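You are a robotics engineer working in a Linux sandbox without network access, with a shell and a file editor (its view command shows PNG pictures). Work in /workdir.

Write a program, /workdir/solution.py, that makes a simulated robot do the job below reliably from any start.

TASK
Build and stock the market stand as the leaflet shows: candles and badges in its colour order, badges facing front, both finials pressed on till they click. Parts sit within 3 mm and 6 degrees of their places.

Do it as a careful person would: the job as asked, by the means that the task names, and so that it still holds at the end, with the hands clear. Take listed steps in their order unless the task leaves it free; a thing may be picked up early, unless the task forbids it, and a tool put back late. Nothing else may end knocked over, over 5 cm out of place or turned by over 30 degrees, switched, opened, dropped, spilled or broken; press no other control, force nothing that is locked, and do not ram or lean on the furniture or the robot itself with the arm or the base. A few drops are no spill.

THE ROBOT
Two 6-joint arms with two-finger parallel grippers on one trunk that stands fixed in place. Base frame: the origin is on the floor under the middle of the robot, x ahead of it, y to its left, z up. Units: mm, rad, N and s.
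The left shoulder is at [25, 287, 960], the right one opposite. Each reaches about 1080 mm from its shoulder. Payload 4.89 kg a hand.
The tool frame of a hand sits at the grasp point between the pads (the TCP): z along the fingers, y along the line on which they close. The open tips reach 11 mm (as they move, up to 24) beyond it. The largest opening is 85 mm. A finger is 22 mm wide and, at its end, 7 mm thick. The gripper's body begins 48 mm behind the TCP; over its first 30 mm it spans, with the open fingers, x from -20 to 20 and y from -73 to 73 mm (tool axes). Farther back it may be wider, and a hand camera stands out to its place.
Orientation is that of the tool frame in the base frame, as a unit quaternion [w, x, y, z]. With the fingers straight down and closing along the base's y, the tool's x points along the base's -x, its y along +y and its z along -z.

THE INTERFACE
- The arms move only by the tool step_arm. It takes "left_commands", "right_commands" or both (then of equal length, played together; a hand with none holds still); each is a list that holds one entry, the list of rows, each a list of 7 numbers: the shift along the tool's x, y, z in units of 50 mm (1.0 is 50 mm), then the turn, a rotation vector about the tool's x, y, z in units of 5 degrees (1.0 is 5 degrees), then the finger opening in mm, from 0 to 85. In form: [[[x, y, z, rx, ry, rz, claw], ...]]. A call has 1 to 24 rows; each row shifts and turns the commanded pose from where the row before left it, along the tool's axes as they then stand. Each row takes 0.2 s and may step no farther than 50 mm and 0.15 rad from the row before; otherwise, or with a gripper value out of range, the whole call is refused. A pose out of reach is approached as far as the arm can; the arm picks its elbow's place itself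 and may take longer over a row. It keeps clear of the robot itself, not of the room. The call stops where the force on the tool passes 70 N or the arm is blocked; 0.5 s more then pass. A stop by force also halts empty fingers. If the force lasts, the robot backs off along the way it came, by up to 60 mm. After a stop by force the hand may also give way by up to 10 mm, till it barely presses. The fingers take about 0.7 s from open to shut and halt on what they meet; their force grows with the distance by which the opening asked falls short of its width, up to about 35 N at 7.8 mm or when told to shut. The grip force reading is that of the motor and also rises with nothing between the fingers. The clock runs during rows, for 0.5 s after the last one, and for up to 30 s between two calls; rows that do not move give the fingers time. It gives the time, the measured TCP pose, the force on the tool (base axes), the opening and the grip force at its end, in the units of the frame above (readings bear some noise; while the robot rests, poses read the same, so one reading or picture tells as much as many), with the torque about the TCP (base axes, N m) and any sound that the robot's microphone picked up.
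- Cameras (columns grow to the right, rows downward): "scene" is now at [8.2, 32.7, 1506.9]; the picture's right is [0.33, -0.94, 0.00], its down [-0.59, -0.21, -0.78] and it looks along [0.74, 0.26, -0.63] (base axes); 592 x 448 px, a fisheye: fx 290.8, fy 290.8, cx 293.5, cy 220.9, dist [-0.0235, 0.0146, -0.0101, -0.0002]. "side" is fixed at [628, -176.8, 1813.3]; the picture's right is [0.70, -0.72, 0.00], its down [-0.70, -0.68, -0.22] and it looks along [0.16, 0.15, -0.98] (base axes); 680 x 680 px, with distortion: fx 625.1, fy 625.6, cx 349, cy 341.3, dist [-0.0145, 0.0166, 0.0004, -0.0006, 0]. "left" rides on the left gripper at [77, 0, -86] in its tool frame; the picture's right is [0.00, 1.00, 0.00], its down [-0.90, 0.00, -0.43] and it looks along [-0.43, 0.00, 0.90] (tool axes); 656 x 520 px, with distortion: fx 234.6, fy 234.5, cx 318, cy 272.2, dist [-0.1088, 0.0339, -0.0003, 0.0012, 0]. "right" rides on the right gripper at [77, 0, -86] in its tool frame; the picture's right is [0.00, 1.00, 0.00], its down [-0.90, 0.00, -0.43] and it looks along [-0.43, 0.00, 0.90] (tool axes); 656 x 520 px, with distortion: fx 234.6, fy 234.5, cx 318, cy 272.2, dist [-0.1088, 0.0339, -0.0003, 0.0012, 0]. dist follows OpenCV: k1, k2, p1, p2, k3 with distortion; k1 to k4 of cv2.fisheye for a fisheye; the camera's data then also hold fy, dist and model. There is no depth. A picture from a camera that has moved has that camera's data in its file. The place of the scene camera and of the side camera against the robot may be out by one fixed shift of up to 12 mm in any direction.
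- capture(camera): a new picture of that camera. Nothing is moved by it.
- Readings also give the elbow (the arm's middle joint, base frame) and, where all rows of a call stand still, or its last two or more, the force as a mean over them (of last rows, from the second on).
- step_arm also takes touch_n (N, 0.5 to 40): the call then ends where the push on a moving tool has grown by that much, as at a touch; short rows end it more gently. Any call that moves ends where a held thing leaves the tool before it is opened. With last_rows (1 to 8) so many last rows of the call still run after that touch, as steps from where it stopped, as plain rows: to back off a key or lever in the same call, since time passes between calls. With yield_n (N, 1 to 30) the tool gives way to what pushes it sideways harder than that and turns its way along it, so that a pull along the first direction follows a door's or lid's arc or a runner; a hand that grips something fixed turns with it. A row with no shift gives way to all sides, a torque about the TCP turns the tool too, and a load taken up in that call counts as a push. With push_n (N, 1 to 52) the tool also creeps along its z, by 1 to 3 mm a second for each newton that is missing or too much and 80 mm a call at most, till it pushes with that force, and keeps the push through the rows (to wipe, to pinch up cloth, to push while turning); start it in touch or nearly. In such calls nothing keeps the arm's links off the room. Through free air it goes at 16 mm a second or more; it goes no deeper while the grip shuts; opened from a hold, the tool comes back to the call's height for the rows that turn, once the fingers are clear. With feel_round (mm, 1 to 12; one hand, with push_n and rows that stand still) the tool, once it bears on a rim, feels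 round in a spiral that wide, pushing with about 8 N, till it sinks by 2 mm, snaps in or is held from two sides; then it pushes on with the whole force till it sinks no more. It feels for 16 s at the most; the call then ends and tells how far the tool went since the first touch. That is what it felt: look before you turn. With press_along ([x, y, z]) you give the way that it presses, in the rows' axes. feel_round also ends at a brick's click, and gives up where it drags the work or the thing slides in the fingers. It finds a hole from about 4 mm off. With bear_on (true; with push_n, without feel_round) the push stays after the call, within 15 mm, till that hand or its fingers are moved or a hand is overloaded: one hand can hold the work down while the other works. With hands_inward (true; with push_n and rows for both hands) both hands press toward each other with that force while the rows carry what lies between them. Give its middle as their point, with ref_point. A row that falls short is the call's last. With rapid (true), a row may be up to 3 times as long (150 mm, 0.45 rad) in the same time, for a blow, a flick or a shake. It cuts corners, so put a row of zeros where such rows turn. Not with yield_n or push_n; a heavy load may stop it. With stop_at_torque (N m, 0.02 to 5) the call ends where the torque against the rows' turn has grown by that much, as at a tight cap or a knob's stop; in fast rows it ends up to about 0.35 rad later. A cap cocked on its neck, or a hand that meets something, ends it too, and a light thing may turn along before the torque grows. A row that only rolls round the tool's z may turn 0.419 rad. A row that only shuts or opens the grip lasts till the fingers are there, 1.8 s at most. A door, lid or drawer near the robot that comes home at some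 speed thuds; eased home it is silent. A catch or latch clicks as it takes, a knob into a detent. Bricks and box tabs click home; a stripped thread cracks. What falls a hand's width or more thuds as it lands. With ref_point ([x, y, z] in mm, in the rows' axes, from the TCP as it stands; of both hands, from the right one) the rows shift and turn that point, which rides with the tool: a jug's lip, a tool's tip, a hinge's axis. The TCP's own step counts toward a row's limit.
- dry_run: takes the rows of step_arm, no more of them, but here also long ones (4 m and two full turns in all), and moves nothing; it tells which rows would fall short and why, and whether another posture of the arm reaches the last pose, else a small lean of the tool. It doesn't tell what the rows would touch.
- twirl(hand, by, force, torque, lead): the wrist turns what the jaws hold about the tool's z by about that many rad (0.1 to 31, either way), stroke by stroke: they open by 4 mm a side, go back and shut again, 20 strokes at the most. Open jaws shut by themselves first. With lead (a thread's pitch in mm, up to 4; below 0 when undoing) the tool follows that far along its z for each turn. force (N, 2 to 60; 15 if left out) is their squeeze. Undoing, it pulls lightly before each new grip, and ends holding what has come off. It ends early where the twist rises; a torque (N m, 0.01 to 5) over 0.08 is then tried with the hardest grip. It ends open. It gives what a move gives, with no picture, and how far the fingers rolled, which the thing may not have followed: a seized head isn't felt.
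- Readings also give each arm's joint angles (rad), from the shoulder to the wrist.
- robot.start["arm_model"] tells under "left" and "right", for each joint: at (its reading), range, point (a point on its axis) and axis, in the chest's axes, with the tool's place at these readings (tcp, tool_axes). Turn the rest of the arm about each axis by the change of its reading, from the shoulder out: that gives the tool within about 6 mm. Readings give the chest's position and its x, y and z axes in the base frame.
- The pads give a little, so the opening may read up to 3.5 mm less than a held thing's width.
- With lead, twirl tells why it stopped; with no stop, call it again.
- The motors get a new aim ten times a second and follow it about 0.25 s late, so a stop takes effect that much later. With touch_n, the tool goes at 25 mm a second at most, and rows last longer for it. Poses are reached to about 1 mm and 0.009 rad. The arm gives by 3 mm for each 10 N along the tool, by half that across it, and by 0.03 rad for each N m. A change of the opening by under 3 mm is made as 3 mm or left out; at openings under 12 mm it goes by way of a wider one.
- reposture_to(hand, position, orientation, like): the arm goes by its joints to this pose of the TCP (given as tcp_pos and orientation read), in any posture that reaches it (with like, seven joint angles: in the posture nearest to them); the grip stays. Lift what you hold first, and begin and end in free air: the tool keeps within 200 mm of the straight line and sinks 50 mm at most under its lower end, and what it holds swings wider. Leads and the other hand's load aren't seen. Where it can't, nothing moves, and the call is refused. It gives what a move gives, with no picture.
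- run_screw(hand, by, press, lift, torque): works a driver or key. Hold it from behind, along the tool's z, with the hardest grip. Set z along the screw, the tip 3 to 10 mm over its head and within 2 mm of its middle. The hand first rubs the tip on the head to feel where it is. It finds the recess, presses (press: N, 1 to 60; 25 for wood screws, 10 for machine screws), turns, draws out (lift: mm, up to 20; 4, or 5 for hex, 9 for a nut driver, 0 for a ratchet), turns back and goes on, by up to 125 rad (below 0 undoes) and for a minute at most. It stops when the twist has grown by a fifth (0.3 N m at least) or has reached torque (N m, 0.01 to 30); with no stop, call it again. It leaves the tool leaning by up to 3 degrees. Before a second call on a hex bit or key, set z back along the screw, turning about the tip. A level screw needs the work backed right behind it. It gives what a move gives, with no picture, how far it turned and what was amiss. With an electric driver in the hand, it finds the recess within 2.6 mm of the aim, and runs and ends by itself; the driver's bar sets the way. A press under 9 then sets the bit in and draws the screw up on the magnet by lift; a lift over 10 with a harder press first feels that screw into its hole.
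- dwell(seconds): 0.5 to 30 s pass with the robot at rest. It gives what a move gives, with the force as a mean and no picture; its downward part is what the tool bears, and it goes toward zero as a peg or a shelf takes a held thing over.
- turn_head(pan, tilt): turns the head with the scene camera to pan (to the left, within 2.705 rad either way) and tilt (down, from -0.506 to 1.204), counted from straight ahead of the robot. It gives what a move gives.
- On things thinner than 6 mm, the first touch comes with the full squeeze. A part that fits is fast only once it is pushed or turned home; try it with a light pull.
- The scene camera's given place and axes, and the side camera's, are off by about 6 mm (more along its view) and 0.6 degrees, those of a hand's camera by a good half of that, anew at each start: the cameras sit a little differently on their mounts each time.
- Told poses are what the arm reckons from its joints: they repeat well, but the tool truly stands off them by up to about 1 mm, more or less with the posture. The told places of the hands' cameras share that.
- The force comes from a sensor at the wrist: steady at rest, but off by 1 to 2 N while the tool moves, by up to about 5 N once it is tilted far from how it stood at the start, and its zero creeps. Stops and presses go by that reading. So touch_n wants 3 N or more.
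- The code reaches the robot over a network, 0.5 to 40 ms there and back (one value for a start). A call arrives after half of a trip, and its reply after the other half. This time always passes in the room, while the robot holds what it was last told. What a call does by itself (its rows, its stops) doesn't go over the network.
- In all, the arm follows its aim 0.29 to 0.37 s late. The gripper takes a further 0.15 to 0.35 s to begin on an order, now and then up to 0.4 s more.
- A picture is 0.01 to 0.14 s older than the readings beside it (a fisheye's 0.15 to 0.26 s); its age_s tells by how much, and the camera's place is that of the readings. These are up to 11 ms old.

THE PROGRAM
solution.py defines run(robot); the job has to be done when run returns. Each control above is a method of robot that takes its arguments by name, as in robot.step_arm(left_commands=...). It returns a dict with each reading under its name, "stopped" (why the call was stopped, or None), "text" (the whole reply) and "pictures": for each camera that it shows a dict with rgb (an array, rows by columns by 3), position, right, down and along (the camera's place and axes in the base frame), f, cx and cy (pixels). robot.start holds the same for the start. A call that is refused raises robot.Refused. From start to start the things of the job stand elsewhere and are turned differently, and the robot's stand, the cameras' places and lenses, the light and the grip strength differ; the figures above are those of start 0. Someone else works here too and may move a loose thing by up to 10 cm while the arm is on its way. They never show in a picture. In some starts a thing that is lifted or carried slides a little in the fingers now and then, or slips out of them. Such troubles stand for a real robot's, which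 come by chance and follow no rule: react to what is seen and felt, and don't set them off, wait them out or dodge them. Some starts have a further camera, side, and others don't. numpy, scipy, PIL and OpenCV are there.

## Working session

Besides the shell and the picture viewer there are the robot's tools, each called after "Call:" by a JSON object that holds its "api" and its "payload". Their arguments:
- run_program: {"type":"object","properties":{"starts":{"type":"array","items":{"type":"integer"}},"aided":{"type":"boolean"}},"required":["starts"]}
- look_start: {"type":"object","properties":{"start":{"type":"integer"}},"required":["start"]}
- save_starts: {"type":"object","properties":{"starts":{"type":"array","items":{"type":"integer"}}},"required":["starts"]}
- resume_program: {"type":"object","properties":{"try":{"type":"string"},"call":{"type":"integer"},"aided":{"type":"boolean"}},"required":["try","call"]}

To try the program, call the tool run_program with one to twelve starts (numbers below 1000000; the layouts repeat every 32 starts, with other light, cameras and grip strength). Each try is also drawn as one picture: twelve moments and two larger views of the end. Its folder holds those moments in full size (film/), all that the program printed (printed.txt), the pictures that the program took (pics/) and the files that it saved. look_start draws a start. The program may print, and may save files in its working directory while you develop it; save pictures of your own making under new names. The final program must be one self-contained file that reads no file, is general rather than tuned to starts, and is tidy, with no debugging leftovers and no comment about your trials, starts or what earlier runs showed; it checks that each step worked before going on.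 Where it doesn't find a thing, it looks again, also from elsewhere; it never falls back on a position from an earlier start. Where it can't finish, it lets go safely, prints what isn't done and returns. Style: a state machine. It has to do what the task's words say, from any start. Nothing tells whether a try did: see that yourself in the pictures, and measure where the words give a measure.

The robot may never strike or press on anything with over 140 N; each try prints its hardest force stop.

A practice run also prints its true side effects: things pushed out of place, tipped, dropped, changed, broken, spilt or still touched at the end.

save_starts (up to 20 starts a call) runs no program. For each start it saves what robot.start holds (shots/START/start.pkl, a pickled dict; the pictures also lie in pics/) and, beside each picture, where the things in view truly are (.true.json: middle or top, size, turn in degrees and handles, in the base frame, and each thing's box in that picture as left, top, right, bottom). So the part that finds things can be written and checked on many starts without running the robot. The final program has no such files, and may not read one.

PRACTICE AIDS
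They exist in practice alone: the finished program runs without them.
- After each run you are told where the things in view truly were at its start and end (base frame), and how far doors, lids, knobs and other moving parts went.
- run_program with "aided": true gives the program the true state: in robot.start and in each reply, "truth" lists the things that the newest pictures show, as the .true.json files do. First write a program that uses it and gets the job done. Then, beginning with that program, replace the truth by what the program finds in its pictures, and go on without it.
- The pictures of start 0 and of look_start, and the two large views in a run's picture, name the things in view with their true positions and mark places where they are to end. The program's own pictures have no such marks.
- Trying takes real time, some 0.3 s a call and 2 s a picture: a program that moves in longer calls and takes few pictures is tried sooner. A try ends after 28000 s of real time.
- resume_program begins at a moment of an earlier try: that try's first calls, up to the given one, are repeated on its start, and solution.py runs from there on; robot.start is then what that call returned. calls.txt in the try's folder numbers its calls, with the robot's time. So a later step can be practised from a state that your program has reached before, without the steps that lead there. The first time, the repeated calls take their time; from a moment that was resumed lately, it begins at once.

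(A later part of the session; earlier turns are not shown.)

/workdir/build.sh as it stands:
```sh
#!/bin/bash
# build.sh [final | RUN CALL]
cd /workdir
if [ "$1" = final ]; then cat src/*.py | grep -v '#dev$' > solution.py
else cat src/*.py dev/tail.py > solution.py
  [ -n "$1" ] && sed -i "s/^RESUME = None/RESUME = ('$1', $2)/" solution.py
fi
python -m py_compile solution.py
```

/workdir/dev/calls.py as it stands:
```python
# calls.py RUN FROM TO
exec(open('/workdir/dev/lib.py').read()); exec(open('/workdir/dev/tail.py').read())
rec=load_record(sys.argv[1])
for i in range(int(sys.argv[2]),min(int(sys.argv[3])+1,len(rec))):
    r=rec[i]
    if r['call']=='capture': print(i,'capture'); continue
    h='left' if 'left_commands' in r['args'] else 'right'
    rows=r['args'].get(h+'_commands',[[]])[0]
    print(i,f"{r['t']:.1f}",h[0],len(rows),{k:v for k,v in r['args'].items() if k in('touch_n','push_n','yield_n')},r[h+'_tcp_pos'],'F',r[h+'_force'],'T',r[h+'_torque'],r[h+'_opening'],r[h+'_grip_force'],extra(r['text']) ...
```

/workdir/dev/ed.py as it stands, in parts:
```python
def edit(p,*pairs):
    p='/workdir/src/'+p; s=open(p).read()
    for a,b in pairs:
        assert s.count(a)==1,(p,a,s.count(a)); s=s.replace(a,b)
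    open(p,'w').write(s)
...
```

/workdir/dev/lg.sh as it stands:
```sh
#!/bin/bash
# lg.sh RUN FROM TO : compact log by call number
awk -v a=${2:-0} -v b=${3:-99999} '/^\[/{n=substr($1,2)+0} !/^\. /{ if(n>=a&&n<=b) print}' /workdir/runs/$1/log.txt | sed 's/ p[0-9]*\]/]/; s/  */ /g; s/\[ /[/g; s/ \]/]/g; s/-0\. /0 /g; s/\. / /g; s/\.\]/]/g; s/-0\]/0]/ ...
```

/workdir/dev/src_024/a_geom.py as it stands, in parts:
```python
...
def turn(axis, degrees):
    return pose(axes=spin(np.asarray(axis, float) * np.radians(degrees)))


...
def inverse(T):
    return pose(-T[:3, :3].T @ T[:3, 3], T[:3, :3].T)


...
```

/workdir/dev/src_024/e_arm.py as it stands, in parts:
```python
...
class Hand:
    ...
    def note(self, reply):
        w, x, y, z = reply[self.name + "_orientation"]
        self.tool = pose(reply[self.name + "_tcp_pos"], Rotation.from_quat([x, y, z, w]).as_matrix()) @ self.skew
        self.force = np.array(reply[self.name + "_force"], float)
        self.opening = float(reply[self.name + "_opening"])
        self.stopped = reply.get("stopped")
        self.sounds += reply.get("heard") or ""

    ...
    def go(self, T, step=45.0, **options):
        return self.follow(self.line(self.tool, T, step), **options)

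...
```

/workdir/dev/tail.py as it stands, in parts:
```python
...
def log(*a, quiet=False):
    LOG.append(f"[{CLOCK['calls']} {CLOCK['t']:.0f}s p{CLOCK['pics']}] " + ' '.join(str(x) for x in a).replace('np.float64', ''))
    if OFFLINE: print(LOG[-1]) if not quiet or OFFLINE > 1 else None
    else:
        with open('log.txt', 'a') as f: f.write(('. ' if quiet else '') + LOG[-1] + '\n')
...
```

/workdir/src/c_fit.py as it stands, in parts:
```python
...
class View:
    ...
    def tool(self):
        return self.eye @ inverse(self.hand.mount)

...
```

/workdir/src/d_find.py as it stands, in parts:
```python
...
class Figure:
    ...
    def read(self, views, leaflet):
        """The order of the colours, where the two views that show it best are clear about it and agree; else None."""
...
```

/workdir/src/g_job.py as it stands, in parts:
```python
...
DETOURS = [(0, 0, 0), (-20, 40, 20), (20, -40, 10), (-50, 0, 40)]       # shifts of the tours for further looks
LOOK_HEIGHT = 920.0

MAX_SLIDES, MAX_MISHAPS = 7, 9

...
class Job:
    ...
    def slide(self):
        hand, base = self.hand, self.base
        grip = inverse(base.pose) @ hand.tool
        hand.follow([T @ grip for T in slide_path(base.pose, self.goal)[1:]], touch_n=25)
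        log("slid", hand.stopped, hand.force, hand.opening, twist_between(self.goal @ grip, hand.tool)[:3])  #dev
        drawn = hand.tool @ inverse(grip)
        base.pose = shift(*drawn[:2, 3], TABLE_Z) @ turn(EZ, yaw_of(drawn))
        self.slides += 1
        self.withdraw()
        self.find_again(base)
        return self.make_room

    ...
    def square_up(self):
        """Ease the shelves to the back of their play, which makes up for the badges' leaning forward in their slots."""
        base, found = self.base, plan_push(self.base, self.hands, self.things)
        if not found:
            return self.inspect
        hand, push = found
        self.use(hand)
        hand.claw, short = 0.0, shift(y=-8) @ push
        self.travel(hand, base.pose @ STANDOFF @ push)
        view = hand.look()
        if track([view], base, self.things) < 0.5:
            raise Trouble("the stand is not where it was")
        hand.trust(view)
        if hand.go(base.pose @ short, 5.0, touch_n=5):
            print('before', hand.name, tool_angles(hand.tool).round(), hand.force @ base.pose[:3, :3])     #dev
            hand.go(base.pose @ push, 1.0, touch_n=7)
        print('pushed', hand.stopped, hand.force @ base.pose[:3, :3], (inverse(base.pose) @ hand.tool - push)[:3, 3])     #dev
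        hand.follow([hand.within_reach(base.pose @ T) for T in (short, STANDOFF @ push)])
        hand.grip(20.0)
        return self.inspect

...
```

```bash
cd /workdir; grep -n "def \|^class \|^[A-Z_]* *=" src/f_plan.py; sed -n '/^def slide_path/,$p' src/f_plan.py; grep -n '"base"' src/f_plan.py; python dev/calls.py 027_start217 44 52
```

```text
5:FAR = 30.0                      # wider gaps count as this wide
6:TILTS = (-20, -10, 0, 8, 16, 24, 32, 40, 48)
7:PAD_WIDTH = 22.0
8:FIRST_LIFT = 18.0               # frees a part from its place in the tray or on the rack
9:SAG = 30.0                      # how far a part may slide down in the fingers unseen
10:SHELF_FRONT = np.array([0, -55, 61.0])      # the lower shelf's front edge, with its play and the arm's give taken up
11:STANDOFF = shift(y=-22, z=45)               # from there to where the fingers wait, in the base's axes
14:def box_set(solids):
21:def obstacles_of(things, but=None, table=True):
25:def gaps(solids, obstacles):
40:class Grip:
43:    def __init__(self, T, width, cost, slack, grounded=False):
47:    def squared(self, held):
54:class Handling:
63:    def __init__(self, kind, holds, width, turns, ledges, beside, clear, slacks=(9,), tilts=TILTS):
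74:    def over_hold(width, bearing, tilt):
82:    def grips_at(self, T):
101:    def strains(self, hand, T, grip):
107:def holds_along(floor, bearing):
111:HANDLING = {handling.kind: handling for handling in (
127:PINCHES = {
142:def crowding(hand, tool, opening, obstacles):
148:def roomiest(hand, tools, costs, opening, obstacles):
158:def free_slant(hand, tool, opening, load, clear, obstacles):
170:class Plan:
173:    def __init__(self, cost, part, hand, grip, slant=0, pick_turn=np.eye(4), seat_turn=np.eye(4)):
178:def plan_move(part, start, seat, hands, things):
203:def resting_poses(part, stances, near, things, room_at):
218:def plan_turn_over(part, seats, hands, things, room_at):
235:def fingers_at(point, yaw, tilt):
240:def plan_press(part, hands, things):
254:def plan_push(base, hands, things):
269:def ways_clear(part, hands, obstacles, area):
294:def strokes(part, drag, hand):
318:def plan_nudge(part, hands, things, area, whim):
340:def effort(bases, demands, hands, things):
355:def slide_path(A, B):
362:def wrench_on(path, end):
370:def plan_slide(base, demands, hands, things, room_at):
375:    def room(poses):
402:def is_clear(hand, T, obstacles):
408:def route(hand, goal, things):
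423:def is_at(part, T):
428:def floor_of(part):
432:def rest(part, things):
443:def top_of(things):
447:def likeliest_spot(misses):
def slide_path(A, B):
    """Poses of a thing that slides on the table from A to B."""
    change = (yaw_of(B) - yaw_of(A) + 180) % 360 - 180
    steps = np.linspace(0, 1, 2 + int(distance(A, B) / 10 + abs(change) / 3))
    return np.array([pose(s * (B[:3, 3] - A[:3, 3])) @ A @ turn(EZ, s * change) for s in steps])


def wrench_on(path, end):
    """How hard the table's friction twists the grip at x = end along a slide, as a share of the most it can."""
    spread = 140.0              # of the friction round the middle of the base
    x, y, _, _, _, yaw = np.array([twist_between(A, B) for A, B in zip(path, path[1:])]).T
    twist = np.abs(spread ** 2 * yaw - end * y) / np.sqrt(x ** 2 + y ** 2 + (spread * yaw) ** 2 + 1e-9)
    return twist.max() / np.hypot(spread, end)


def plan_slide(base, demands, hands, things, room_at):
    """A plan and a goal for drawing the base to where the work is easiest; None where it is best left."""
    here, handling = base.world(), HANDLING["base"]
    rim = np.c_[base.shape.rows[:, :3], np.ones(len(base.shape.rows))][::3]

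    def room(poses):
        return room_at((poses @ rim.T).transpose(0, 2, 1)).min(1)

    moves = np.array(list(itertools.product(range(-240, 41, 20), range(-140, 141, 20), range(-120, 121, 10))), float)
    goals = np.array([shift(x, y) @ here @ turn(EZ, yaw) for x, y, yaw in moves])
    moves, goals = moves[room(goals) > 6], goals[room(goals) > 6]
    efforts = effort(np.r_[[here], goals], demands, hands, things)
    best, least = None, efforts[0]
    costs = (efforts[1:] + np.maximum(24 - room(goals), 0) / 12
             + 4.0 + np.hypot(*moves[:, :2].T) / 120 + np.abs(moves[:, 2]) / 50)
    obstacles = obstacles_of([thing for thing in things if base not in thing.lineage()])
    for i in np.argsort(costs):
        if costs[i] >= least:
            break
        path = slide_path(here, goals[i])
        squeeze = (np.maximum(4 - room(path).min(), 0) / 8) ** 2
        wrench = {end: 5 * wrench_on(path, 140 * end) ** 4 for end in (-1, 1)}
        for hand, grip in itertools.product(hands, handling.grips):
            cost = grip.cost + costs[i] + squeeze + wrench[np.sign(grip.pose[0, 3])]
            cost += handling.strains(hand, path[:, None], grip.pose)[1].max()
            if cost < least:
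                cost += max(crowding(hand, T @ grip.pose, grip.opening, obstacles) for T in path[::2])
                if cost < least:
                    best, least = (Plan(cost, base, hand, grip), goals[i]), cost
    return best


def is_clear(hand, T, obstacles):
    """Whether the hand and its load keep well clear of the obstacles with the tool at T."""
    load = [(shift(z=-sag) @ T @ hand.load.pose, hand.load.shape.boxes) for sag in (0, SAG - 17) if hand.load]
    return gaps(hand.solids(T, max(hand.opening, hand.claw)) + load, obstacles).min() > 16


def route(hand, goal, things):
    """Poses up, across and down to the goal, as low as keeps the hand and its load well clear.

    A hand that leans far is raised towards upright while it turns, as the wrist could not follow otherwise.
    """
    obstacles = obstacles_of(things, but=hand.load)
    for z in np.arange(max(hand.tool[2, 3], goal[2, 3]), 1200, 15):
        stops = [hand.within_reach(at_height(T, z)) for T in (hand.tool, goal)]
        if any(lean_of(T @ DOWN) > 50 and hand.strain(T) == np.inf for T in hand.line(*stops)[1:-1]):
            stops[1:1] = [hand.within_reach(tool_pose(T[:3, 3], *tool_angles(T) * (1, 0.5, 0.5))) for T in stops]
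        if all(is_clear(hand, T, obstacles) for A, B in zip(stops, stops[1:]) for T in [B, A] + hand.line(A, B, 15)):
            return stops + [goal]
    raise Trouble("there is no free way for the hand")


def is_at(part, T):
    turned = min(angle(T @ other, part.world()) for other in HANDLING[part.kind].turns)
    return distance(T, part.world()) < 3 and turned < 9


def floor_of(part):
    return carry(part.world(), part.shape.corners)[:, 2].min()


def rest(part, things):
    """Take a loose part to rest on the table, or on a thing under it, where it very nearly does so."""
    part.pose = levelled(part, part.pose)
    middle, floor = part.middle(), floor_of(part)
    under = [thing for thing in things if thing is not part
             and hidden(middle, np.array([(*middle[:2], floor - 3)]), [thing.solid()], 0, 0)[0]]
    lift = min((z - floor for z in [TABLE_Z] + [top_of([thing]) for thing in under]), key=abs)
    if abs(lift) < 3 and np.abs(part.pose[2, :3]).max() > 0.9999:
        part.pose = shift(z=lift) @ part.pose


def top_of(things):
    return max(carry(thing.world(), thing.shape.corners)[:, 2].max() for thing in things)


def likeliest_spot(misses):
    """Where to try a part next, as an offset from where its seat seems to be, after it missed at these.

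    The camera is less sure along its line of sight, which is x, than across it.
    """
    spots = level_grid((-4, 4.1), (-4, 4.1), 0.25, 0.0)[..., :2]
    far = (spots ** 2 * (0.65, 1.3)).sum(-1)
    belief = np.exp(-far / 1.3) + 0.08 * np.exp(-far / 6.0)
    for miss in misses:
        belief *= 1 - 0.9 * np.exp(-(((spots - miss) ** 2).sum(-1) / 0.5) ** 2)
    return spots.reshape(-1, 2)[cv2.GaussianBlur(belief, (0, 0), 2.0).argmax()]


112:    Handling("base", [(shift(x, 0, 14.5) @ turn(EZ, 90), 2.5, 0) for x in (-140, 140)], 20, 1, (), None, 25,
372:    here, handling = base.world(), HANDLING["base"]
44 76.5 l 1 {'touch_n': 4} [626.3, 207.1, 782.1] F [-0.1, -0.3, -0.3] T [0.06, 0.0, 0.0] 23.2 0.2  
45 77.6 l 2 {'touch_n': 4} [628.2, 207.2, 779.6] F [0.0, 0.6, 0.0] T [-0.08, 0.02, 0.0] 23.2 0.0  
46 79.1 l 1 {} [627.7, 207.0, 779.4] F [-1.5, 2.8, 0.5] T [-0.05, 0.04, 0.01] 20.0 23.1  
47 86.1 l 21 {'touch_n': 25} [608.4, 58.4, 779.4] F [0.6, -1.5, 0.2] T [-0.04, 0.0, -0.52] 22.7 23.7  
48 92.9 l 21 {'touch_n': 25} [719.1, -36.6, 780.5] F [1.0, 0.2, 1.7] T [0.06, -0.04, -0.66] 24.0 23.1  
49 94.5 l 1 {} [719.7, -35.5, 780.9] F [0.4, 2.4, -0.8] T [0.06, -0.06, -0.09] 23.7 1.6  
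50 95.4 l 3 {} [719.1, -35.9, 783.0] F [-0.6, -0.2, 0.9] T [0.1, 0.0, 0.01] 22.7 0.3 stopped in row 2 (left hand): the force on the tool passed i STOP
51 97.2 l 5 {} [718.5, -36.1, 980.1] F [-0.1, 0.3, -1.1] T [-0.05, -0.01, 0.0] 22.7 0.1  
52 98.7 l 4 {} [782.0, 101.9, 980.2] F [0.7, -1.0, -0.1] T [0.16, 0.06, 0.05] 22.7 0.1  
```

```bash
cd /workdir; cat > /tmp/e1.py <<'EOF'
exec(open('dev/ed.py').read())
edit('e_arm.py',
 ("""        self.force = np.array(reply[self.name + "_force"], float)
""", """        self.force, self.torque = [np.array(reply[self.name + key], float) for key in ("_force", "_torque")]
"""))
edit('g_job.py',
 ("""        hand, base = self.hand, self.base
        grip = inverse(base.pose) @ hand.tool
""", """        \"\"\"Draw the base to its goal. Where it has twisted and pried the fingers apart, turn them square with it.\"\"\"
        hand, base = self.hand, self.base
        grip, width = inverse(base.pose) @ hand.tool, hand.opening
"""),
 ("""        drawn = hand.tool @ inverse(grip)
""", """        if hand.opening > width + 0.8:
            twist = np.copysign(TWIST_PER_MM * (hand.opening - width), hand.torque[2])
            hand.go(hand.tool @ turn(hand.tool[2, :3], twist))
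            log("untwist", twist, hand.opening, hand.torque)  #dev
        drawn = hand.tool @ inverse(grip)
"""),
 ("""LOOK_HEIGHT = 920.0
""", """LOOK_HEIGHT = 920.0
TWIST_PER_MM = 1.9              # degrees by which the base turns in the grip for each mm that it pries the fingers apart
"""),
 ("""hand.go(base.pose @ push, 1.0, touch_n=7)""", """hand.go(base.pose @ push, 1.0, touch_n=10)"""))
edit('f_plan.py', ("np.array([0, -55, 61.0])", "np.array([0, -54, 61.0])"))
EOF
python /tmp/e1.py; sed -n 235,268p src/f_plan.py; awk 'length>120 && !/#dev$/' src/*.py; cat dev/tail.py
```

```text
def fingers_at(point, yaw, tilt):
    """The tool's pose with the middle of the shut fingers' tips at a point."""
    return tool_pose(point, yaw, tilt) @ shift(z=-finger_reach(0))


def plan_press(part, hands, things):
    """The hand and the pose with which the shut fingers rest on top of a part."""
    boxes, obstacles = part.shape.boxes, obstacles_of(things, but=part)
    top = carry(part.world(), max(boxes[:, :3] + boxes[:, 3:] * EZ, key=lambda point: point[2]))
    yaws, tilts = np.array(list(itertools.product(range(-180, 180, 15), range(0, 40, 5)))).T
    tools = np.array([fingers_at(top, yaw, tilt) for yaw, tilt in zip(yaws, tilts)])
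    options = {hand: roomiest(hand, tools, hand.strain(shift(z=12) @ tools) + (tilts / 6) ** 2, 0, obstacles)
               for hand in hands}
    hand = min(options, key=options.get)
    if options[hand][0] == np.inf:
        raise Trouble("no hand reaches the top of the part")
    return hand, tools[options[hand][1]]


def plan_push(base, hands, things):
    """The hand and the pose, in the base's axes, with which the shut fingers hold the lower shelf back; or None."""
    tips, pushes, costs = [(x, y, finger_reach(0)) for x in (-11, 11) for y in (-7, 7)], [], []
    for yaw, tilt in itertools.product(range(-45, 46, 15), (0, 10, 20)):
        T = tool_pose((0, 0, 0), 90 + yaw, tilt)
        pushes.append(pose(SHELF_FRONT - max(carry(T, tips), key=lambda corner: corner[1])) @ T)
        costs.append((yaw / 30) ** 2 + ((tilt - 10) / 20) ** 2)
    tools, waits = base.pose @ pushes, base.pose @ STANDOFF @ pushes
    obstacles = obstacles_of([thing for thing in things if thing.kind != "candle shelf"])
    options = {hand: roomiest(hand, tools, costs + np.maximum(hand.strain(tools), hand.strain(waits)), 0, obstacles)
               for hand in hands}
    hand = min(options, key=options.get)
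    return (hand, pushes[options[hand][1]]) if options[hand][0] < np.inf else None


TWIST_PER_MM = 1.9              # degrees by which the base turns in the grip for each mm that it pries the fingers apart


# ---- dev harness ----
import pickle, os, time, traceback, glob
np.set_printoptions(suppress=True, precision=1, linewidth=250)
LOG = []
CLOCK = {'calls': 0, 't': 0.0, 'pics': 0}
def log(*a, quiet=False):
    LOG.append(f"[{CLOCK['calls']} {CLOCK['t']:.0f}s p{CLOCK['pics']}] " + ' '.join(str(x) for x in a).replace('np.float64', ''))
    if OFFLINE: print(LOG[-1]) if not quiet or OFFLINE > 1 else None
    else:
        with open('log.txt', 'a') as f: f.write(('. ' if quiet else '') + LOG[-1] + '\n')
def tw(A, B):
    t = twist_between(A, B); return np.r_[t[:3], np.degrees(t[3:])]
def extra(text):
    return ' | '.join(l for l in text.split('\n') if not l.startswith(('t:', 'left_', 'right_', 'chest', 'head', 'left joints allow', 'right joints allow')) and 'as much as was asked' not in l and 'stops so far' not in l)
def edge_count(*a):
    e = outline_errors(*a); return int((e < 1.2).sum()), len(e)
OFFLINE = 0
class Recorder:
    def __init__(s, robot, past=None, upto=0):
        s.robot, s.past, s.upto, s.i = robot, past, upto, 0
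        s.Refused = getattr(robot, 'Refused', RuntimeError)
        s.start = past[0] if past else robot.start
        s.file, s.part = open('record.pkl', 'wb') if robot else None, 0
        s.dump(s.start)
    def dump(s, x):
        if s.file:
            if s.file.tell() > 35e6: s.part += 1; s.file = open(f'record{s.part}.pkl', 'wb')
            pickle.dump(pack(x), s.file); s.file.flush()
    def __getattr__(s, name):
        def call(**k):
            replay = s.past and s.i + 1 < len(s.past) and (CLOCK['calls'] < s.upto or not s.robot)
            if replay:
                s.i += 1; r = s.past[s.i]
                if r['call'] != name: raise SystemError(f"replay wants {name}, has {r['call']} at {CLOCK}")
                r = unpack(r)
            elif not s.robot: raise SystemError('end of record')
            else:
                r = dict(getattr(s.robot, name)(**k)); r['call'] = name; r['args'] = k
            s.dump(r)
            CLOCK['pics'] += name == 'capture'; CLOCK['calls'] += 1
            CLOCK['t'] = r.get('t', CLOCK['t'])
            if name != 'capture' and extra(r['text']): log('>', extra(r['text']))
            return r
        return call
def pack(r):
    r = dict(r); r['pictures'] = {k: dict(p, rgb=p['rgb'] if isinstance(p['rgb'], bytes) else cv2.imencode('.png', np.asarray(p['rgb']), [16, 1])[1].tobytes()) for k, p in r.get('pictures', {}).items()}
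    return r
def unpack(r):
    r = dict(r); r['pictures'] = {k: dict(p, rgb=cv2.imdecode(np.frombuffer(p['rgb'], np.uint8), 1)) for k, p in r.get('pictures', {}).items()}
    return r
def load_record(name):
    out = []
    for path in sorted(glob.glob(f'/workdir/runs/{name}/record*.pkl')):
      with open(path, 'rb') as f:
        try:
            while True: out.append(pickle.load(f))
        except EOFError: pass
    out[0] = unpack(out[0])
    return out
RESUME = None
DROPS = None
class DropJob(Job):
    def __init__(s, robot):
        Job.__init__(s, robot)
        s.chance = np.random.default_rng(int(np.asarray(robot.start['pictures']['left']['rgb'], np.int64).sum()))
        s.drops = [int(s.chance.choice(d)) for d in DROPS[0]]; s.shows = [int(s.chance.choice(d)) for d in DROPS[2]]; log('DROPS', s.drops, s.shows); s.all = None
    def bring(s):
        s.all = s.all or list(s.steps)
        i = s.all.index(s.step) if s.step in s.all else -1
        if i in s.drops:
            s.drops.remove(i); hand = s.hand
            up, over, _ = route(hand, hand.within_reach(s.seated_tool(s.step.depth + SAG)), s.things)
            h = s.chance.uniform(0.3, 1) * (up[2, 3] - hand.tool[2, 3])
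            if s.chance.random() < 0.4: hand.go(up); L = hand.line(up, over); hand.follow(L[:1 + int(s.chance.random() * len(L) * .8)])
            else: hand.rise(h)
            log('DROP', str(s.step), round(h), hand.load.middle()); hand.grip(s.plan.grip.width + 5); hand.let_go(); hand.send(np.zeros((5, 6)))
            raise Trouble('dev drop')
        if i in s.shows:
            s.shows.remove(i); return s.show
        return Job.bring(s)
    def give_up(s):
        step = next((t for t in s.steps if not t.part), None)
        if not step or step.kind not in ('badge', 'candle', 'finial'): return Job.give_up(s)
        log('SKIP', str(step)); print('SKIP', step); s.steps.remove(step); s.mishaps = 0
        if s.hand.load and s.find_resting_place(): s.set_down()
        if s.hand.load: return None
        s.lost = None
        if s.plan and s.hand is s.plan.hand and distance(s.hand.tool, s.grip_pose()) < s.plan.clear: s.withdraw()
        return s.choose
    def choose(s):
        if sum(1 for t in s.steps if t.part) >= DROPS[1]: return s.finish
        return Job.choose(s)
def measure(J, robot):
    found = plan_push(J.base, J.hands, J.things)
    if not found or not all(s.part for s in J.steps): return
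    hand, push = found; B = J.base.pose; hand.claw = 0.0
    J.travel(hand, hand.within_reach(B @ shift(-50, -15) @ STANDOFF @ push))
    hand.go(hand.within_reach(B @ shift(-50, -22, -48) @ push), 8.0)
    NOM={'stepped side':[(-125,0,58),(125,0,58)],'badge shelf':[(0,30,98)],'candle shelf':[(0,-30,62)],'sign post':[(-100,30,156.5),(100,30,156.5)],'stall sign':[(0,30,192)],
         'badge card':[(44*i-66,28,123) for i in range(4)],'stall candle':[(54*i-81,-30,62.5) for i in range(4)]}
    acc = {}; tilts = {}
    for k in range(16):
        hand.go(hand.within_reach(B @ shift(-50 + 0.9 * k, -14 + 1.3 * k, -48) @ push), 0.5)
        for cam in ('scene', hand.name):
            t = robot.capture(camera=cam)['truth']; b = next((x for x in t if 'base' in x['name']), None)
            if b and len(t) >= 13: break
        if not b: continue
        for x in t:
            if x['name'] in NOM:
                p = carry(turn(EZ, -b['yaw']), np.array(x['centre']) - b['centre']) + (0, -1, 10)
                q = min(NOM[x['name']], key=lambda q: np.linalg.norm(p - q)); acc.setdefault(x['name'], {}).setdefault(q[0], []).append(p - q)
                tilts[x['name']] = max(tilts.get(x['name'], 0), x['tilt'])
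    print('MEASURE', '; '.join(n + ' ' + ' '.join('%.1f,%.1f' % tuple(np.mean(v, 0)[:2]) for _, v in sorted(d.items())) for n, d in acc.items()),
          'WORST %.2f' % max(np.linalg.norm(np.mean(v, 0)[:2]) for d in acc.values() for v in d.values() if len(v) > 5), {k: v for k, v in tilts.items() if v})
    hand.go(hand.within_reach(B @ shift(-50, -15) @ STANDOFF @ push))
def run(robot):
    t0 = time.time()
    r = Recorder(robot, load_record(RESUME[0]), RESUME[1]) if RESUME else Recorder(robot)
    try:
        J = (DropJob if DROPS else Job)(r); J.run()
        if 'truth' in robot.start: measure(J, robot)
    except Exception: log(traceback.format_exc()); print(traceback.format_exc()[-400:])
    print(CLOCK, round(time.time() - t0), round(time.process_time()))
```

```bash
cd /workdir; sed -i "/if 'truth' in robot.start: measure/d" dev/tail.py
sed -i 's/# degrees by which the base turns in the grip for each mm that it pries the fingers apart/# degrees that the base turns in the grip for each mm that it pries the fingers apart/' src/g_job.py
awk 'length>120 && !/#dev$/' src/*.py
cat drop.sh; ./build.sh 027_start217 48; sed -i "s/^DROPS = None/DROPS = ([], 1, [])/" solution.py; grep -n "^RESUME\|^DROPS" solution.py
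```

```text
#!/bin/bash
# drop.sh 'DROPS' : practice build that opens the fingers on chosen parts
cd /workdir; ./build.sh; sed -i "s/^DROPS = None/DROPS = $1/" solution.py; grep -n "^DROPS" solution.py
2534:RESUME = ('027_start217', 48)
2535:DROPS = ([], 1, [])
```

Call:
{"api": "resume_program", "payload": {"try": "027_start217", "call": 48}}

```text
start 217: the program ran to its end; ended at 194 s after 54 calls; force stops 0; side effects: none; picture: runs/028_start217/film.png
truly, at the start (base frame, mm): stall stand base middle [739.0, 122.0, 750.0], turned 142.0 degrees; stepped side middle [900.0, -240.0, 794.0], turned -90.0 degrees; stepped side middle [900.0, -295.0, 794.0], turned -90.0 degrees; badge shelf middle [800.0, 390.0, 762.0], turned 0.0 degrees; candle shelf middle [800.0, 480.0, 762.0], turned 0.0 degrees; badge card middle [707.0, -176.0, 772.0], turned -90.0 degrees; badge card middle [707.0, -292.0, 772.0], turned -90.0 degrees; badge card middle [707.0, -118.0, 772.0], turned -90.0 degrees; badge card middle [707.0, -234.0, 772.0], turned -90.0 degrees; stall candle middle [775.0, -234.0, 786.0], turned -90.0 degrees; stall candle middle [775.0, -118.0, 786.0], turned -90.0 degrees; stall candle middle [775.0, -292.0, 786.0], turned -90.0 degrees; stall candle middle [775.0, -176.0, 786.0], turned -90.0 degrees; sign post middle [945.0, -115.0, 809.0], turned -90.0 degrees; sign post middle [945.0, -175.0, 809.0], turned -90.0 degrees; stall sign middle [800.0, 315.0, 774.0], turned 0.0 degrees
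truly, at the end (base frame, mm): stall stand base middle [685.0, 122.0, 750.0], turned -99.0 degrees; stepped side middle [900.0, -240.0, 794.0], turned -90.0 degrees; stepped side middle [705.0, 245.0, 798.0], turned -100.0 degrees; badge shelf middle [800.0, 390.0, 762.0], turned 0.0 degrees; candle shelf middle [800.0, 480.0, 762.0], turned 0.0 degrees; badge card middle [707.0, -176.0, 772.0], turned -90.0 degrees; badge card middle [707.0, -292.0, 772.0], turned -90.0 degrees; badge card middle [707.0, -118.0, 772.0], turned -90.0 degrees; badge card middle [707.0, -234.0, 772.0], turned -90.0 degrees; stall candle middle [775.0, -234.0, 786.0], turned -90.0 degrees; stall candle middle [775.0, -118.0, 786.0], turned -90.0 degrees; stall candle middle [775.0, -292.0, 786.0], turned -90.0 degrees; stall candle middle [775.0, -176.0, 786.0], turned -90.0 degrees; sign post middle [945.0, -115.0, 809.0], turned -90.0 degrees; sign post middle [945.0, -175.0, 809.0], turned -90.0 degrees; stall sign middle [800.0, 315.0, 774.0], turned 0.0 degrees
The leaflet shows the badges blue, orange, purple, green and the candles yellow, purple, green, red.
descend: the base is not where it was
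Not done: no click was heard from 2 finial(s).
{'calls': 102, 't': 193.8, 'pics': 25} 150 30
```

```bash
cd /workdir; bash dev/lg.sh 028_start217 40 85; python dev/calls.py 028_start217 46 70
```

```text
[46 79s] grasp 20.0 [-1.5 2.2 0.5] [0.6 1.2 -0.9]
[48 93s] slid None [1 0.2 1.7] 24.0 [0.5 -0.4 -1.1]
[49 112s] untwist -7.6 21.1 [0 0 0.5]
[54 118s] again base [748 100.7 740] -102.2 [-0.4 -6.9 0 0 0 2.3] 1 0.86
[54 118s] slide to [688 100.7 740] -82 left 11.2
[60 126s] spot [1.8 1 0 0 0 -0.2] 0.03 (4, 158) 0.66
[60 126s] TROUBLE descend the base is not where it was
[70 138s] again base [685.7 122 740] -99.3 [-8.8 -66.8 0 0 0 3.2] 3 1.0
[70 138s] == brown side right [0 24 0] 1.0 base
[82 160s] grasp 8.8 [0.4 0.6 0.3] [-0.6 0.7 0.1]
46 79.1 l 1 {} [627.7, 207.0, 779.4] F [-1.5, 2.8, 0.5] T [-0.05, 0.04, 0.01] 20.0 23.1  
47 86.1 l 21 {'touch_n': 25} [608.4, 58.4, 779.4] F [0.6, -1.5, 0.2] T [-0.04, 0.0, -0.52] 22.7 23.7  
48 92.9 l 21 {'touch_n': 25} [719.1, -36.6, 780.5] F [1.0, 0.2, 1.7] T [0.06, -0.04, -0.66] 24.0 23.1  
49 112.1 l 1 {} [718.9, -36.5, 780.5] F [-2.4, -0.5, 0.1] T [0.03, 0.04, 0.45] 21.1 23.5  
50 113.7 l 1 {} [719.0, -36.8, 781.0] F [0.2, -0.1, -0.1] T [0.0, 0.03, 0.0] 23.7 0.1  
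51 115.0 l 3 {} [719.1, -36.9, 816.0] F [0.4, -0.2, -0.7] T [0.03, 0.06, -0.03] 23.7 0.0  
52 116.6 l 4 {} [719.0, -37.1, 980.9] F [0.8, 0.1, -0.9] T [-0.02, 0.12, -0.02] 23.7 0.0  
53 118.3 l 5 {} [754.3, 98.3, 980.0] F [0.4, -0.3, -0.3] T [0.04, 0.05, 0.0] 23.7 0.0  
54 capture
55 121.6 l 5 {} [777.0, 238.2, 980.8] F [0.8, -0.4, -0.8] T [0.07, 0.12, -0.01] 23.7 0.1  
56 122.7 l 2 {} [777.8, 236.5, 920.4] F [0.1, -0.3, -0.3] T [0.05, 0.03, 0.01] 23.7 0.1  
57 capture
58 124.6 l 5 {} [778.4, 237.6, 803.7] F [0.1, 0.2, -0.2] T [0.0, 0.01, 0.02] 23.7 0.0  
59 126.1 l 1 {'touch_n': 6} [778.2, 237.3, 784.4] F [0.2, 0.3, -0.2] T [-0.03, 0.04, 0.02] 23.7 0.1  
60 capture
61 127.2 l 1 {} [778.2, 237.3, 784.6] F [0.2, 0.2, -0.1] T [-0.02, 0.03, 0.01] 23.7 0.0  
62 128.5 l 3 {} [777.4, 237.4, 819.3] F [0.2, -0.7, -0.9] T [0.1, 0.04, -0.01] 23.7 0.0  
63 130.3 l 5 {} [776.9, 237.3, 1005.0] F [-0.1, -0.1, -0.7] T [0.01, 0.0, -0.03] 23.7 0.0  
64 132.0 l 5 {} [749.0, 99.4, 1004.6] F [1.6, 0.2, -0.2] T [-0.03, 0.22, 0.0] 23.7 0.0  
65 capture
66 133.3 l 1 {} [748.9, 99.1, 1019.8] F [1.0, 0.0, -0.5] T [0.02, 0.13, -0.01] 23.7 0.0  
67 135.2 l 6 {} [721.3, 139.1, 1020.1] F [0.8, -0.6, -0.7] T [0.07, 0.07, -0.01] 23.7 0.0  
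68 capture
69 138.4 l 12 {} [720.1, 82.4, 1019.9] F [0.8, -0.2, -0.3] T [0.07, 0.11, 0.03] 23.7 0.1  
70 capture
```

```bash
cd /workdir; cat > /tmp/e1.py <<'EOF'
exec(open('dev/ed.py').read())
edit('g_job.py',
 ("""        if hand.opening > width + 0.8:
            twist = np.copysign(TWIST_PER_MM * (hand.opening - width), hand.torque[2])
            hand.go(hand.tool @ turn(hand.tool[2, :3], twist))
            log("untwist", twist, hand.opening, hand.torque)  #dev
""", """        for _ in range(3):
            if hand.opening > width + 0.8:
                twist = np.copysign(TWIST_PER_MM * (hand.opening - width), hand.torque[2])
                hand.go(hand.tool @ turn(hand.tool[2, :3], twist))
                log("untwist", twist, hand.opening, hand.torque)  #dev
"""),
 ("TWIST_PER_MM = 1.9 ", "TWIST_PER_MM = 1.5 "))
EOF
python /tmp/e1.py; cat dev/st.py; cat /tmp/am5.py; cat src/c_fit.py | sed -n 1,140p
```

```text
exec(open('/workdir/dev/lib.py').read()); OFFLINE=0; log=lambda *a,**k:None
_ST={}
def states(run):
    if run not in _ST: _ST[run]=pickle.load(open(f'/workdir/dev/st/{run}.pkl','rb'))+(unpack(pickle.load(open(f'/workdir/runs/{run}/record.pkl','rb'))),)
    return _ST[run]
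def job_at(run,call,what='choose'):
    out,room,st=states(run); c=next(x for x in out if x['what']==what and x['call']>=call)
    r=R0(st); r.Refused=KeyError; J=Job(r); hands={h.name:h for h in J.hands}
    for n,(m,g,t) in c['hands'].items(): h=hands[n]; h.mount,h.gain,h.tool=m,g,t
    J.things=T=[Thing(k,col,P_) for k,col,P_,*_ in c['things']]; J.tray_places={}
    for t,(_,_,_,p,h,pv,pl,hm,tp) in zip(T,c['things']):
        t.parent=None if p is None else T[p]; t.holder=hands.get(h); t.pivot,t.play,t.home=pv,pl,hm
        if tp is not None: J.tray_places[t]=tp
    J.base,J.tray,J.leaflet=T[:3]; J.parts=T[3:]; J.area=c['area']; J.call=c['call']
    J.room_at=lambda s: room[tuple(np.moveaxis(np.clip(np.round((np.asarray(s)[...,:2]-(WORK_AREA[0][0],WORK_AREA[1][0]))/CELL).astype(int),0,np.array(room.shape)-1),-1,0))]
    J.steps=[]
    for s in leaflet_steps(J.base,'blue orange purple green'.split(),'yellow purple green red'.split()):
        for name,place,p in c['steps']:
            if name==str(s) and np.allclose(place,s.place): s.part=None if p is None else T[p]; J.steps.append(s)
    J.seen=[]
    for call,n,op,w in c['views']:
        v=View(hands[n],unpack(record(run)[call])['pictures'][n],op); v.wobble=w; J.seen.append(v)
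    return J,T[c['part']]
COL={'wood':(170,210,230),'cream':(220,240,240),'brown':(30,60,110),'amber':(30,130,210),'teal':(160,160,0),'pink':(220,170,240),'red':(0,0,220),'orange':(0,120,255),'yellow':(0,220,240),'green':(0,170,0),'blue':(220,60,0),'purple':(200,40,140)}
def sketch(J,part,solids=(),r=130,k=1.6,text=''):
    """top view round the part; x up, y left"""
    n=int(2*r*k); im=np.full((n,n,3),170,np.uint8); m=part.middle()
    px=lambda p:np.int32(np.round(np.c_[(m[1]-p[:,1]+r)*k,(m[0]-p[:,0]+r)*k]))
    bx=[(carry(t.world(),b[:3]+CORNERS*b[3:]),COL[t.colour]) for t in J.things for b in t.shape.boxes]
    for c,col in sorted(bx,key=lambda o:o[0][:,2].max()):
        h=cv2.convexHull(px(c)); cv2.fillConvexPoly(im,h,col); cv2.polylines(im,[h],True,(60,60,60))
    for T,bs,col in solids:
        for b in bs: cv2.polylines(im,[cv2.convexHull(px(carry(T,b[:3]+CORNERS*b[3:])))],True,col)
    cv2.putText(im,text,(3,14),0,.45,(0,0,0),1); im[0]=im[:,0]=0; return im
exec(open('/workdir/dev/st.py').read())
d=unit(np.array([96.6,-17.7,-18.8])); TRUE=pose(np.array([972.7,-226.6,766.3]),np.c_[np.cross(unit(np.cross(d,EZ)),d),unit(np.cross(d,EZ)),d])
for call in (434,466,556):
    J,p=job_at('027_start213',call,'seek'); V=J.seen; print(call,J.area)
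    for T in likely_poses(V,p,J.things,J.area)[:6]+[TRUE]:
        p.lay(T); m=p.middle()
        for v in V: v.wobble=np.zeros(6)
        fit(V,{p:ANYHOW},J.things,(8,5,3,2))
        print(m,T[:3,2],'->',p.middle(),p.pose[:3,2],'%.2f %.2f %.2f %.0f'%(presence(V,p,J.things),presence(V,p,J.things,shade='vivid amber'),agreement(V,[p],J.things),merit(V,[p],J.things)))
    print([round(presence([v],p,J.things,shade='vivid amber'),2) for v in V])
    for v in V:
        c=v.colours(v.pixels(carry(p.pose,p.shape.body))); print(np.percentile(np.ptp(c,axis=1),(10,50)),np.percentile(100*hsv_of(c)[1],(10,50)),np.percentile(hsv_of(c)[0],(10,50,90)),end=' | ')
        c=v.colours(v.pixels(carry(J.tray.pose,[(0,-20,16),(-60,0,16),(0,90,16)]))); print(np.ptp(c,axis=1),hsv_of(c)[0])
# ---------------------------------------------------------------------------
# Pictures, and fitting shapes to their edges
# ---------------------------------------------------------------------------

EDGE_NOISE = 0.8                # pixels; generous, as neighbouring samples err together
MOUNT_SPREAD = (4.0, 0.45)      # mm and degrees by which a camera may sit off its told place
POSE_SPREAD = (0.5, 0.1)        # the same for the pose that a picture was taken from

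TABLE_COLOUR = np.array([163.0, 168.0, 161.0])      # what the table top is balanced to

# Colour: hue range in degrees, saturation range, brightness range.
COLOURS = {
    "wood": ((20, 70), (0.09, 0.62), (90, 999)),
    "cream": ((-180, 180), (0.0, 0.45), (110, 999)),
    "white": ((-180, 180), (0.0, 0.135), (196, 999)),
    "grey": ((-180, 180), (0.0, 0.11), (50, 215)),
    "dark": ((-180, 180), (0.0, 1.0), (0, 150)),
    "reddish": ((-45, 12), (0.22, 1.0), (60, 999)),
    "greenish": ((90, 200), (0.14, 1.0), (30, 999)),
    "brown": ((5, 34), (0.25, 0.9), (18, 190)),
    "amber": ((16, 40), (0.45, 1.0), (70, 999)),
    "vivid amber": ((14, 40), (0.37, 1.0), (120, 999)),
    "teal": ((162, 198), (0.33, 1.0), (35, 999)),
    "pink": ((-72, -10), (0.06, 0.7), (70, 999)),
    "red": ((-14, 11), (0.45, 1.0), (45, 999)),
    "orange": ((14, 40), (0.55, 1.0), (60, 999)),
    "yellow": ((40, 64), (0.5, 1.0), (70, 999)),
    "green": ((95, 156), (0.3, 1.0), (25, 999)),
    "blue": ((204, 240), (0.4, 1.0), (30, 999)),
    "purple": ((250, 296), (0.3, 1.0), (30, 999)),
}
LEAST_CHROMA = {"vivid amber": 91}      # saturation times brightness; wood has less, both lit and shaded


def hsv_of(rgb):
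    hsv = cv2.cvtColor(np.asarray(rgb, np.float32).reshape(-1, 1, 3), cv2.COLOR_RGB2HSV)
    return [channel.reshape(rgb.shape[:-1]) for channel in hsv[:, 0].T]


def is_colour(rgb, name):
    hue, sat, val = hsv_of(rgb)
    (h0, h1), (s0, s1), (v0, v1) = COLOURS[name]
    return (((hue - h0) % 360 <= h1 - h0) & (sat >= s0) & (sat <= s1) & (val >= v0) & (val <= v1)
            & (sat * val >= LEAST_CHROMA.get(name, 0)))


def likeness(rgb, name):
    """From 0 to 1: how near colours are to the named one's hue, and how strong."""
    hue, sat, _ = hsv_of(rgb)
    off = (hue - np.mean(COLOURS[name][0]) + 180) % 360 - 180
    return np.exp(-(off / 24) ** 2) * np.clip((sat - 0.05) / 0.3, 0, 1)


def level_grid(xs, ys, cell, z):
    x, y = np.meshgrid(np.arange(*xs, cell), np.arange(*ys, cell), indexing="ij")
    return np.stack([x, y, np.full_like(x, z)], -1)


def camera_pose(picture):
    u, _, vt = np.linalg.svd(np.array([picture["right"], picture["down"], picture["along"]], float).T)
    return pose(picture["position"], u @ vt)


class View:
    """A hand camera's picture with the pose that it was taken from."""

    def __init__(self, hand, picture, opening):
        self.hand, self.opening = hand, opening
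        self.rgb = np.asarray(picture["rgb"], np.float32)
        self.told_tool = camera_pose(picture) @ inverse(hand.told_mount)
        self.focal = np.array([picture["f"], picture.get("fy", picture["f"])], float)
        self.centre = np.array([picture["cx"], picture["cy"]], float)
        self.dist = np.r_[picture.get("dist", []), np.zeros(5)][:5]
        self.wobble = np.zeros(6)
        self.balance()

    def balance(self):
        """Even out exposure and colour cast by the grey of the table top."""
        points = level_grid((620, 1060), (-520, 560), 10.0, TABLE_Z).reshape(-1, 3)
        seen = self.colours(self.pixels(points[self.shows(points)]))
        grey = seen[(seen.min(1) > 0.78 * seen.max(1)) & (seen[:, 1] > seen[:, 0] - 8) & (seen[:, 1] < 225)]
        if len(grey) > 300:
            self.hand.gain = (TABLE_COLOUR / np.median(grey, 0)).astype(np.float32)
        self.rgb = self.rgb * self.hand.gain

    @property
    def eye(self):
        return nudged(self.told_tool @ self.hand.mount, self.wobble)

    @property
    def tool(self):
        return self.eye @ inverse(self.hand.mount)

    def lens(self, local):
        """Pixels of points given in the camera's axes."""
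        k1, k2, p1, p2, k3 = self.dist
        depth = np.maximum(local[..., 2], 1.0)
        x, y = local[..., 0] / depth, local[..., 1] / depth
        r2 = np.minimum(x * x + y * y, 3.5)
        radial = 1 + r2 * (k1 + r2 * (k2 + r2 * k3))
        bent = np.stack([x * radial + 2 * p1 * x * y + p2 * (r2 + 2 * x * x),
                         y * radial + p1 * (r2 + 2 * y * y) + 2 * p2 * x * y], -1)
        return np.clip(bent, -9, 9) * self.focal + self.centre

    def pixels(self, points):
        return self.lens(carry(inverse(self.eye), points))

    def inside(self, uv, margin=6):
        height, width = self.rgb.shape[:2]
        return ((uv[..., 0] > margin) & (uv[..., 0] < width - 1 - margin)
                & (uv[..., 1] > margin) & (uv[..., 1] < height - 1 - margin))

    def shows(self, points):
        """Which points are in the picture and not behind the gripper."""
        gripper = np.vstack([finger_boxes(self.opening), PALM])
        shown = self.inside(self.pixels(points))
        shown[shown] = ~hidden(self.eye[:3, 3], points[shown], [(self.tool, gripper)], 1.0, 2.0)
        return shown

    def moved_to(self, tool):
        """A stand-in for the view that the camera would have with the tool there."""
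        view = copy.copy(self)
        view.told_tool, view.wobble = tool, np.zeros(6)
        return view

    def coverage(self, thing):
        """How much of a thing is in sight, and how large."""
        points = carry(thing.world(), thing.shape.rows[::3, :3])
        return (self.shows(points) / np.linalg.norm(points - self.eye[:3, 3], axis=1) ** 0.5).sum()

    def colours(self, uv):
        flat = uv.reshape(-1, 2).astype(np.float32)
        padded = np.zeros((-(-max(len(flat), 1) // 512) * 512, 2), np.float32)
        padded[:len(flat)] = flat
        out = cv2.remap(self.rgb, padded.reshape(-1, 512, 2), None, cv2.INTER_LINEAR,
                        borderMode=cv2.BORDER_REPLICATE)
        return out.reshape(-1, 3)[:len(flat)].reshape(*uv.shape[:-1], 3)


def hidden(eye, points, solids, grow, slack):
```

```bash
cd /workdir; grep -n "TABLE\b" src/*.py; grep -h " area " runs/02[47]_start*/log.txt | cut -c1-90; python /tmp/am5.py
```

```text
src/b_shapes.py:159:TABLE = (shift(z=TABLE_Z), np.array([[1000, 0, -50, 480, 900, 50]], float))
src/b_shapes.py:259:ON_TABLE = (8, 8, 0, 0, 0, 4)
src/d_find.py:183:    refit(views, root, [T for _, T in found], ON_TABLE, things, (12, 8, 4, 2))
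src/d_find.py:199:        votes = np.where(own & hidden(eye, far, [TABLE], 0, 0), 1.0, -0.5) * view.shows(far)
src/f_plan.py:22:    return box_set([TABLE] * table + [thing.solid() for thing in things if thing is not but])
src/g_job.py:247:        self.base = self.find("base", "wood", views, TABLE_Z, FULL_TURN, ON_TABLE)
src/g_job.py:248:        self.tray = self.find("tray", "wood", views, TABLE_Z, FULL_TURN, ON_TABLE)
src/g_job.py:256:        fit(self.views, dict.fromkeys(things, ON_TABLE), self.things, (10, 6, 3, 2, 2), calibrate=True)
[37 51s p12] area [ 576. 1276. -564.  664.]
[37 50s p12] area [ 576. 1276. -512.  696.]
[37 51s p12] area [ 628. 1276. -464.  696.]
[35 50s p12] area [ 628. 1276. -564.  664.]
[36 51s p12] area [ 576. 1276. -564.  664.]
[36 52s p12] area [ 576. 1276. -564.  664.]
[37 52s p12] area [ 576. 1276. -640.  564.]
[37 52s p12] area [ 576. 1276. -512.  696.]
[36 51s p12] area [ 576. 1276. -512.  696.]
[36 52s p12] area [ 676. 1276. -564.  668.]
[37 53s p12] area [ 576. 1276. -512.  696.]
[38 50s p12] area [ 628. 1276. -616.  616.]
434 [(np.float64(576.0), np.float64(1276.0)), (np.float64(-564.0), np.float64(664.0))]
[ 992.  -231.1  763. ] [-1.   0.2  0.2] -> [ 994.8 -230.7  763.2] [-1.   0.2  0.2] 0.57 0.80 0.40 26
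[ 992.  -231.1  763. ] [ 1.  -0.2 -0.2] -> [ 995.  -230.9  762.8] [ 0.9 -0.2 -0.3] 0.55 0.62 0.40 11
[1001.1 -233.   760.4] [-0.9  0.1  0.3] -> [1000.3 -231.7  760.9] [-1.   0.2  0.2] 0.57 0.81 0.50 86
[1001.1 -233.   760.4] [ 0.9 -0.1 -0.3] -> [ 999.2 -231.5  761.1] [ 0.9 -0.2 -0.3] 0.60 0.68 0.40 16
[ 953.9 -554.9  791.8] [0.8 0.4 0.4] -> [ 953.  -557.7  789.6] [0.8 0.5 0.4] 1.00 1.00 0.58 41
[ 953.9 -554.9  791.8] [-0.8 -0.4 -0.4] -> [ 953.8 -556.9  788.2] [-0.8 -0.5 -0.4] 1.00 1.00 0.51 26
[1034.  -237.8  754.4] [ 1.  -0.2 -0.2] -> [1034.1 -237.8  754.4] [ 1.  -0.2 -0.2] 0.61 0.84 0.55 118
[np.float64(0.81), np.float64(0.79), np.float64(0.95)]
[89.7 97.3] [39.7 44.4] [30.5 32.7 33.7] | [49.8 50.9 41.3] [41.6 42.4 40.7]
[88.4 98.6] [41.1 45.6] [30.5 32.9 34.7] | [38.7 42.5 42.3] [42.  42.9 42.6]
[101.6 116.6] [47.3 53.6] [29.8 32.7 34. ] | [48.7 46.9 44.7] [41.4 41.8 41.4]
466 [(np.float64(576.0), np.float64(1276.0)), (np.float64(-564.0), np.float64(664.0))]
[1014.2 -570.3  770.4] [0.7 0.6 0.4] -> [1012.7 -566.2  769. ] [0.6 0.7 0.4] 0.48 0.77 0.18 -107
[1014.2 -570.3  770.4] [-0.7 -0.6 -0.4] -> [1011.9 -567.9  765.3] [-0.6 -0.7 -0.5] 0.50 0.57 0.26 -76
[1003.8 -570.5  769.2] [0.7 0.6 0.4] -> [1006.  -571.3  764.5] [0.6 0.6 0.5] 0.58 0.73 0.22 -91
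[1003.8 -570.5  769.2] [-0.7 -0.6 -0.4] -> [1003.1 -565.5  770.8] [-0.6 -0.7 -0.4] 0.38 0.69 0.21 -89
[1020.8 -569.5  770. ] [0.8 0.4 0.3] -> [1022.8 -563.8  767.5] [0.8 0.6 0.3] 0.56 0.64 0.26 -63
[1020.8 -569.5  770. ] [-0.8 -0.4 -0.3] -> [1019.9 -566.5  769.2] [-0.7 -0.6 -0.4] 0.42 0.57 0.19 -109
[1034.  -237.8  754.4] [ 1.  -0.2 -0.2] -> [1034.6 -238.7  753.7] [ 1.  -0.2 -0.2] 0.51 0.75 0.47 126
[np.float64(0.8), np.float64(0.68), np.float64(0.83), np.float64(0.89), np.float64(0.44), np.float64(0.63), np.float64(0.68)]
[ 82.9 107.3] [43.5 55.5] [24.6 26.4 29.6] | [70.5 68.4 35.3] [273.4 271.1  43.7]
[12.3 90.9] [10.3 52.7] [24.7 26.  48.4] | [45.9 42.  83.6] [ 28.4  11.1 177.2]
[ 89.  100.2] [39.6 43.8] [29.9 32.9 33.7] | [49.7 51.  41.4] [42.4 40.8 41.6]
[90.7 95.5] [38.4 40.9] [30.4 32.5 33.3] | [50.3 51.7 43.3] [40.2 41.1 40.3]
[ 80.2 109.5] [36.5 58.7] [25.2 26.2 28.1] | [49.3 49.3 52.6] [41.2 41.2 41.5]
[ 83.3 101.6] [39.3 51.1] [26.4 28.3 30. ] | [50.2 51.9 52.3] [40.3 40.4 40.8]
[ 82.6 101.1] [37.8 49.1] [27.3 29.1 31.1] | [51.3 56.9 46.2] [40.7 40.5 42.3]
556 [(np.float64(576.0), np.float64(1276.0)), (np.float64(-564.0), np.float64(664.0))]
[1014.1 -567.9  770.9] [0.7 0.6 0.4] -> [1009.7 -565.2  768.2] [0.6 0.7 0.4] 0.48 0.78 0.17 -112
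[1014.1 -567.9  770.9] [-0.7 -0.6 -0.4] -> [1013.5 -562.5  772.9] [-0.7 -0.6 -0.4] 0.36 0.70 0.20 -103
[1004.1 -570.7  768.3] [0.7 0.5 0.4] -> [1008.3 -570.8  764.4] [0.7 0.5 0.5] 0.56 0.74 0.23 -78
[1004.1 -570.7  768.3] [-0.7 -0.5 -0.4] -> [1001.7 -567.2  767.2] [-0.7 -0.6 -0.4] 0.39 0.67 0.19 -99
[1008.  -569.8  770.8] [0.9 0.4 0.3] -> [1009.8 -573.8  767.1] [0.8 0.4 0.4] 0.56 0.83 0.24 -82
[1008.  -569.8  770.8] [-0.9 -0.4 -0.3] -> [1005.4 -566.2  769.3] [-0.8 -0.5 -0.3] 0.38 0.66 0.18 -102
[1034.  -237.8  754.4] [ 1.  -0.2 -0.2] -> [1034.2 -238.2  754.3] [ 1.  -0.2 -0.2] 0.50 0.70 0.42 74
[np.float64(0.79), np.float64(0.53), np.float64(0.93), np.float64(0.77), np.float64(0.52), np.float64(0.67), np.float64(0.57)]
[ 75.5 102.9] [44.6 54.4] [24.4 25.8 27.8] | [69.4 72.5 52.9] [272.3 271.5  38.7]
[ 7.9 62.9] [ 6.6 44.6] [23.4 26.2 71.5] | [49.4 31.6 29.3] [31.3 26.8 32.8]
[ 93.  102.6] [41.1 43.9] [30.5 32.4 33.4] | [49.7 51.4 40.2] [41.4 40.6 41.9]
[86.8 95.4] [37.8 40.7] [30.2 32.5 33.4] | [49.5 49.3 42.5] [42.2 40.  38. ]
[72.2 92.1] [31.6 46.5] [26.  27.3 28.7] | [52.5 52.5 52. ] [37.5 37.5 41.4]
[80.8 97.4] [36.3 44.1] [28.1 29.7 31.7] | [45.6 44.8 47.8] [41.8 43.9 43.1]
[77.5 91.4] [36.1 43.4] [28.6 30.1 31.5] | [50.5 54.6 41.9] [41.  40.8 43.4]
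```

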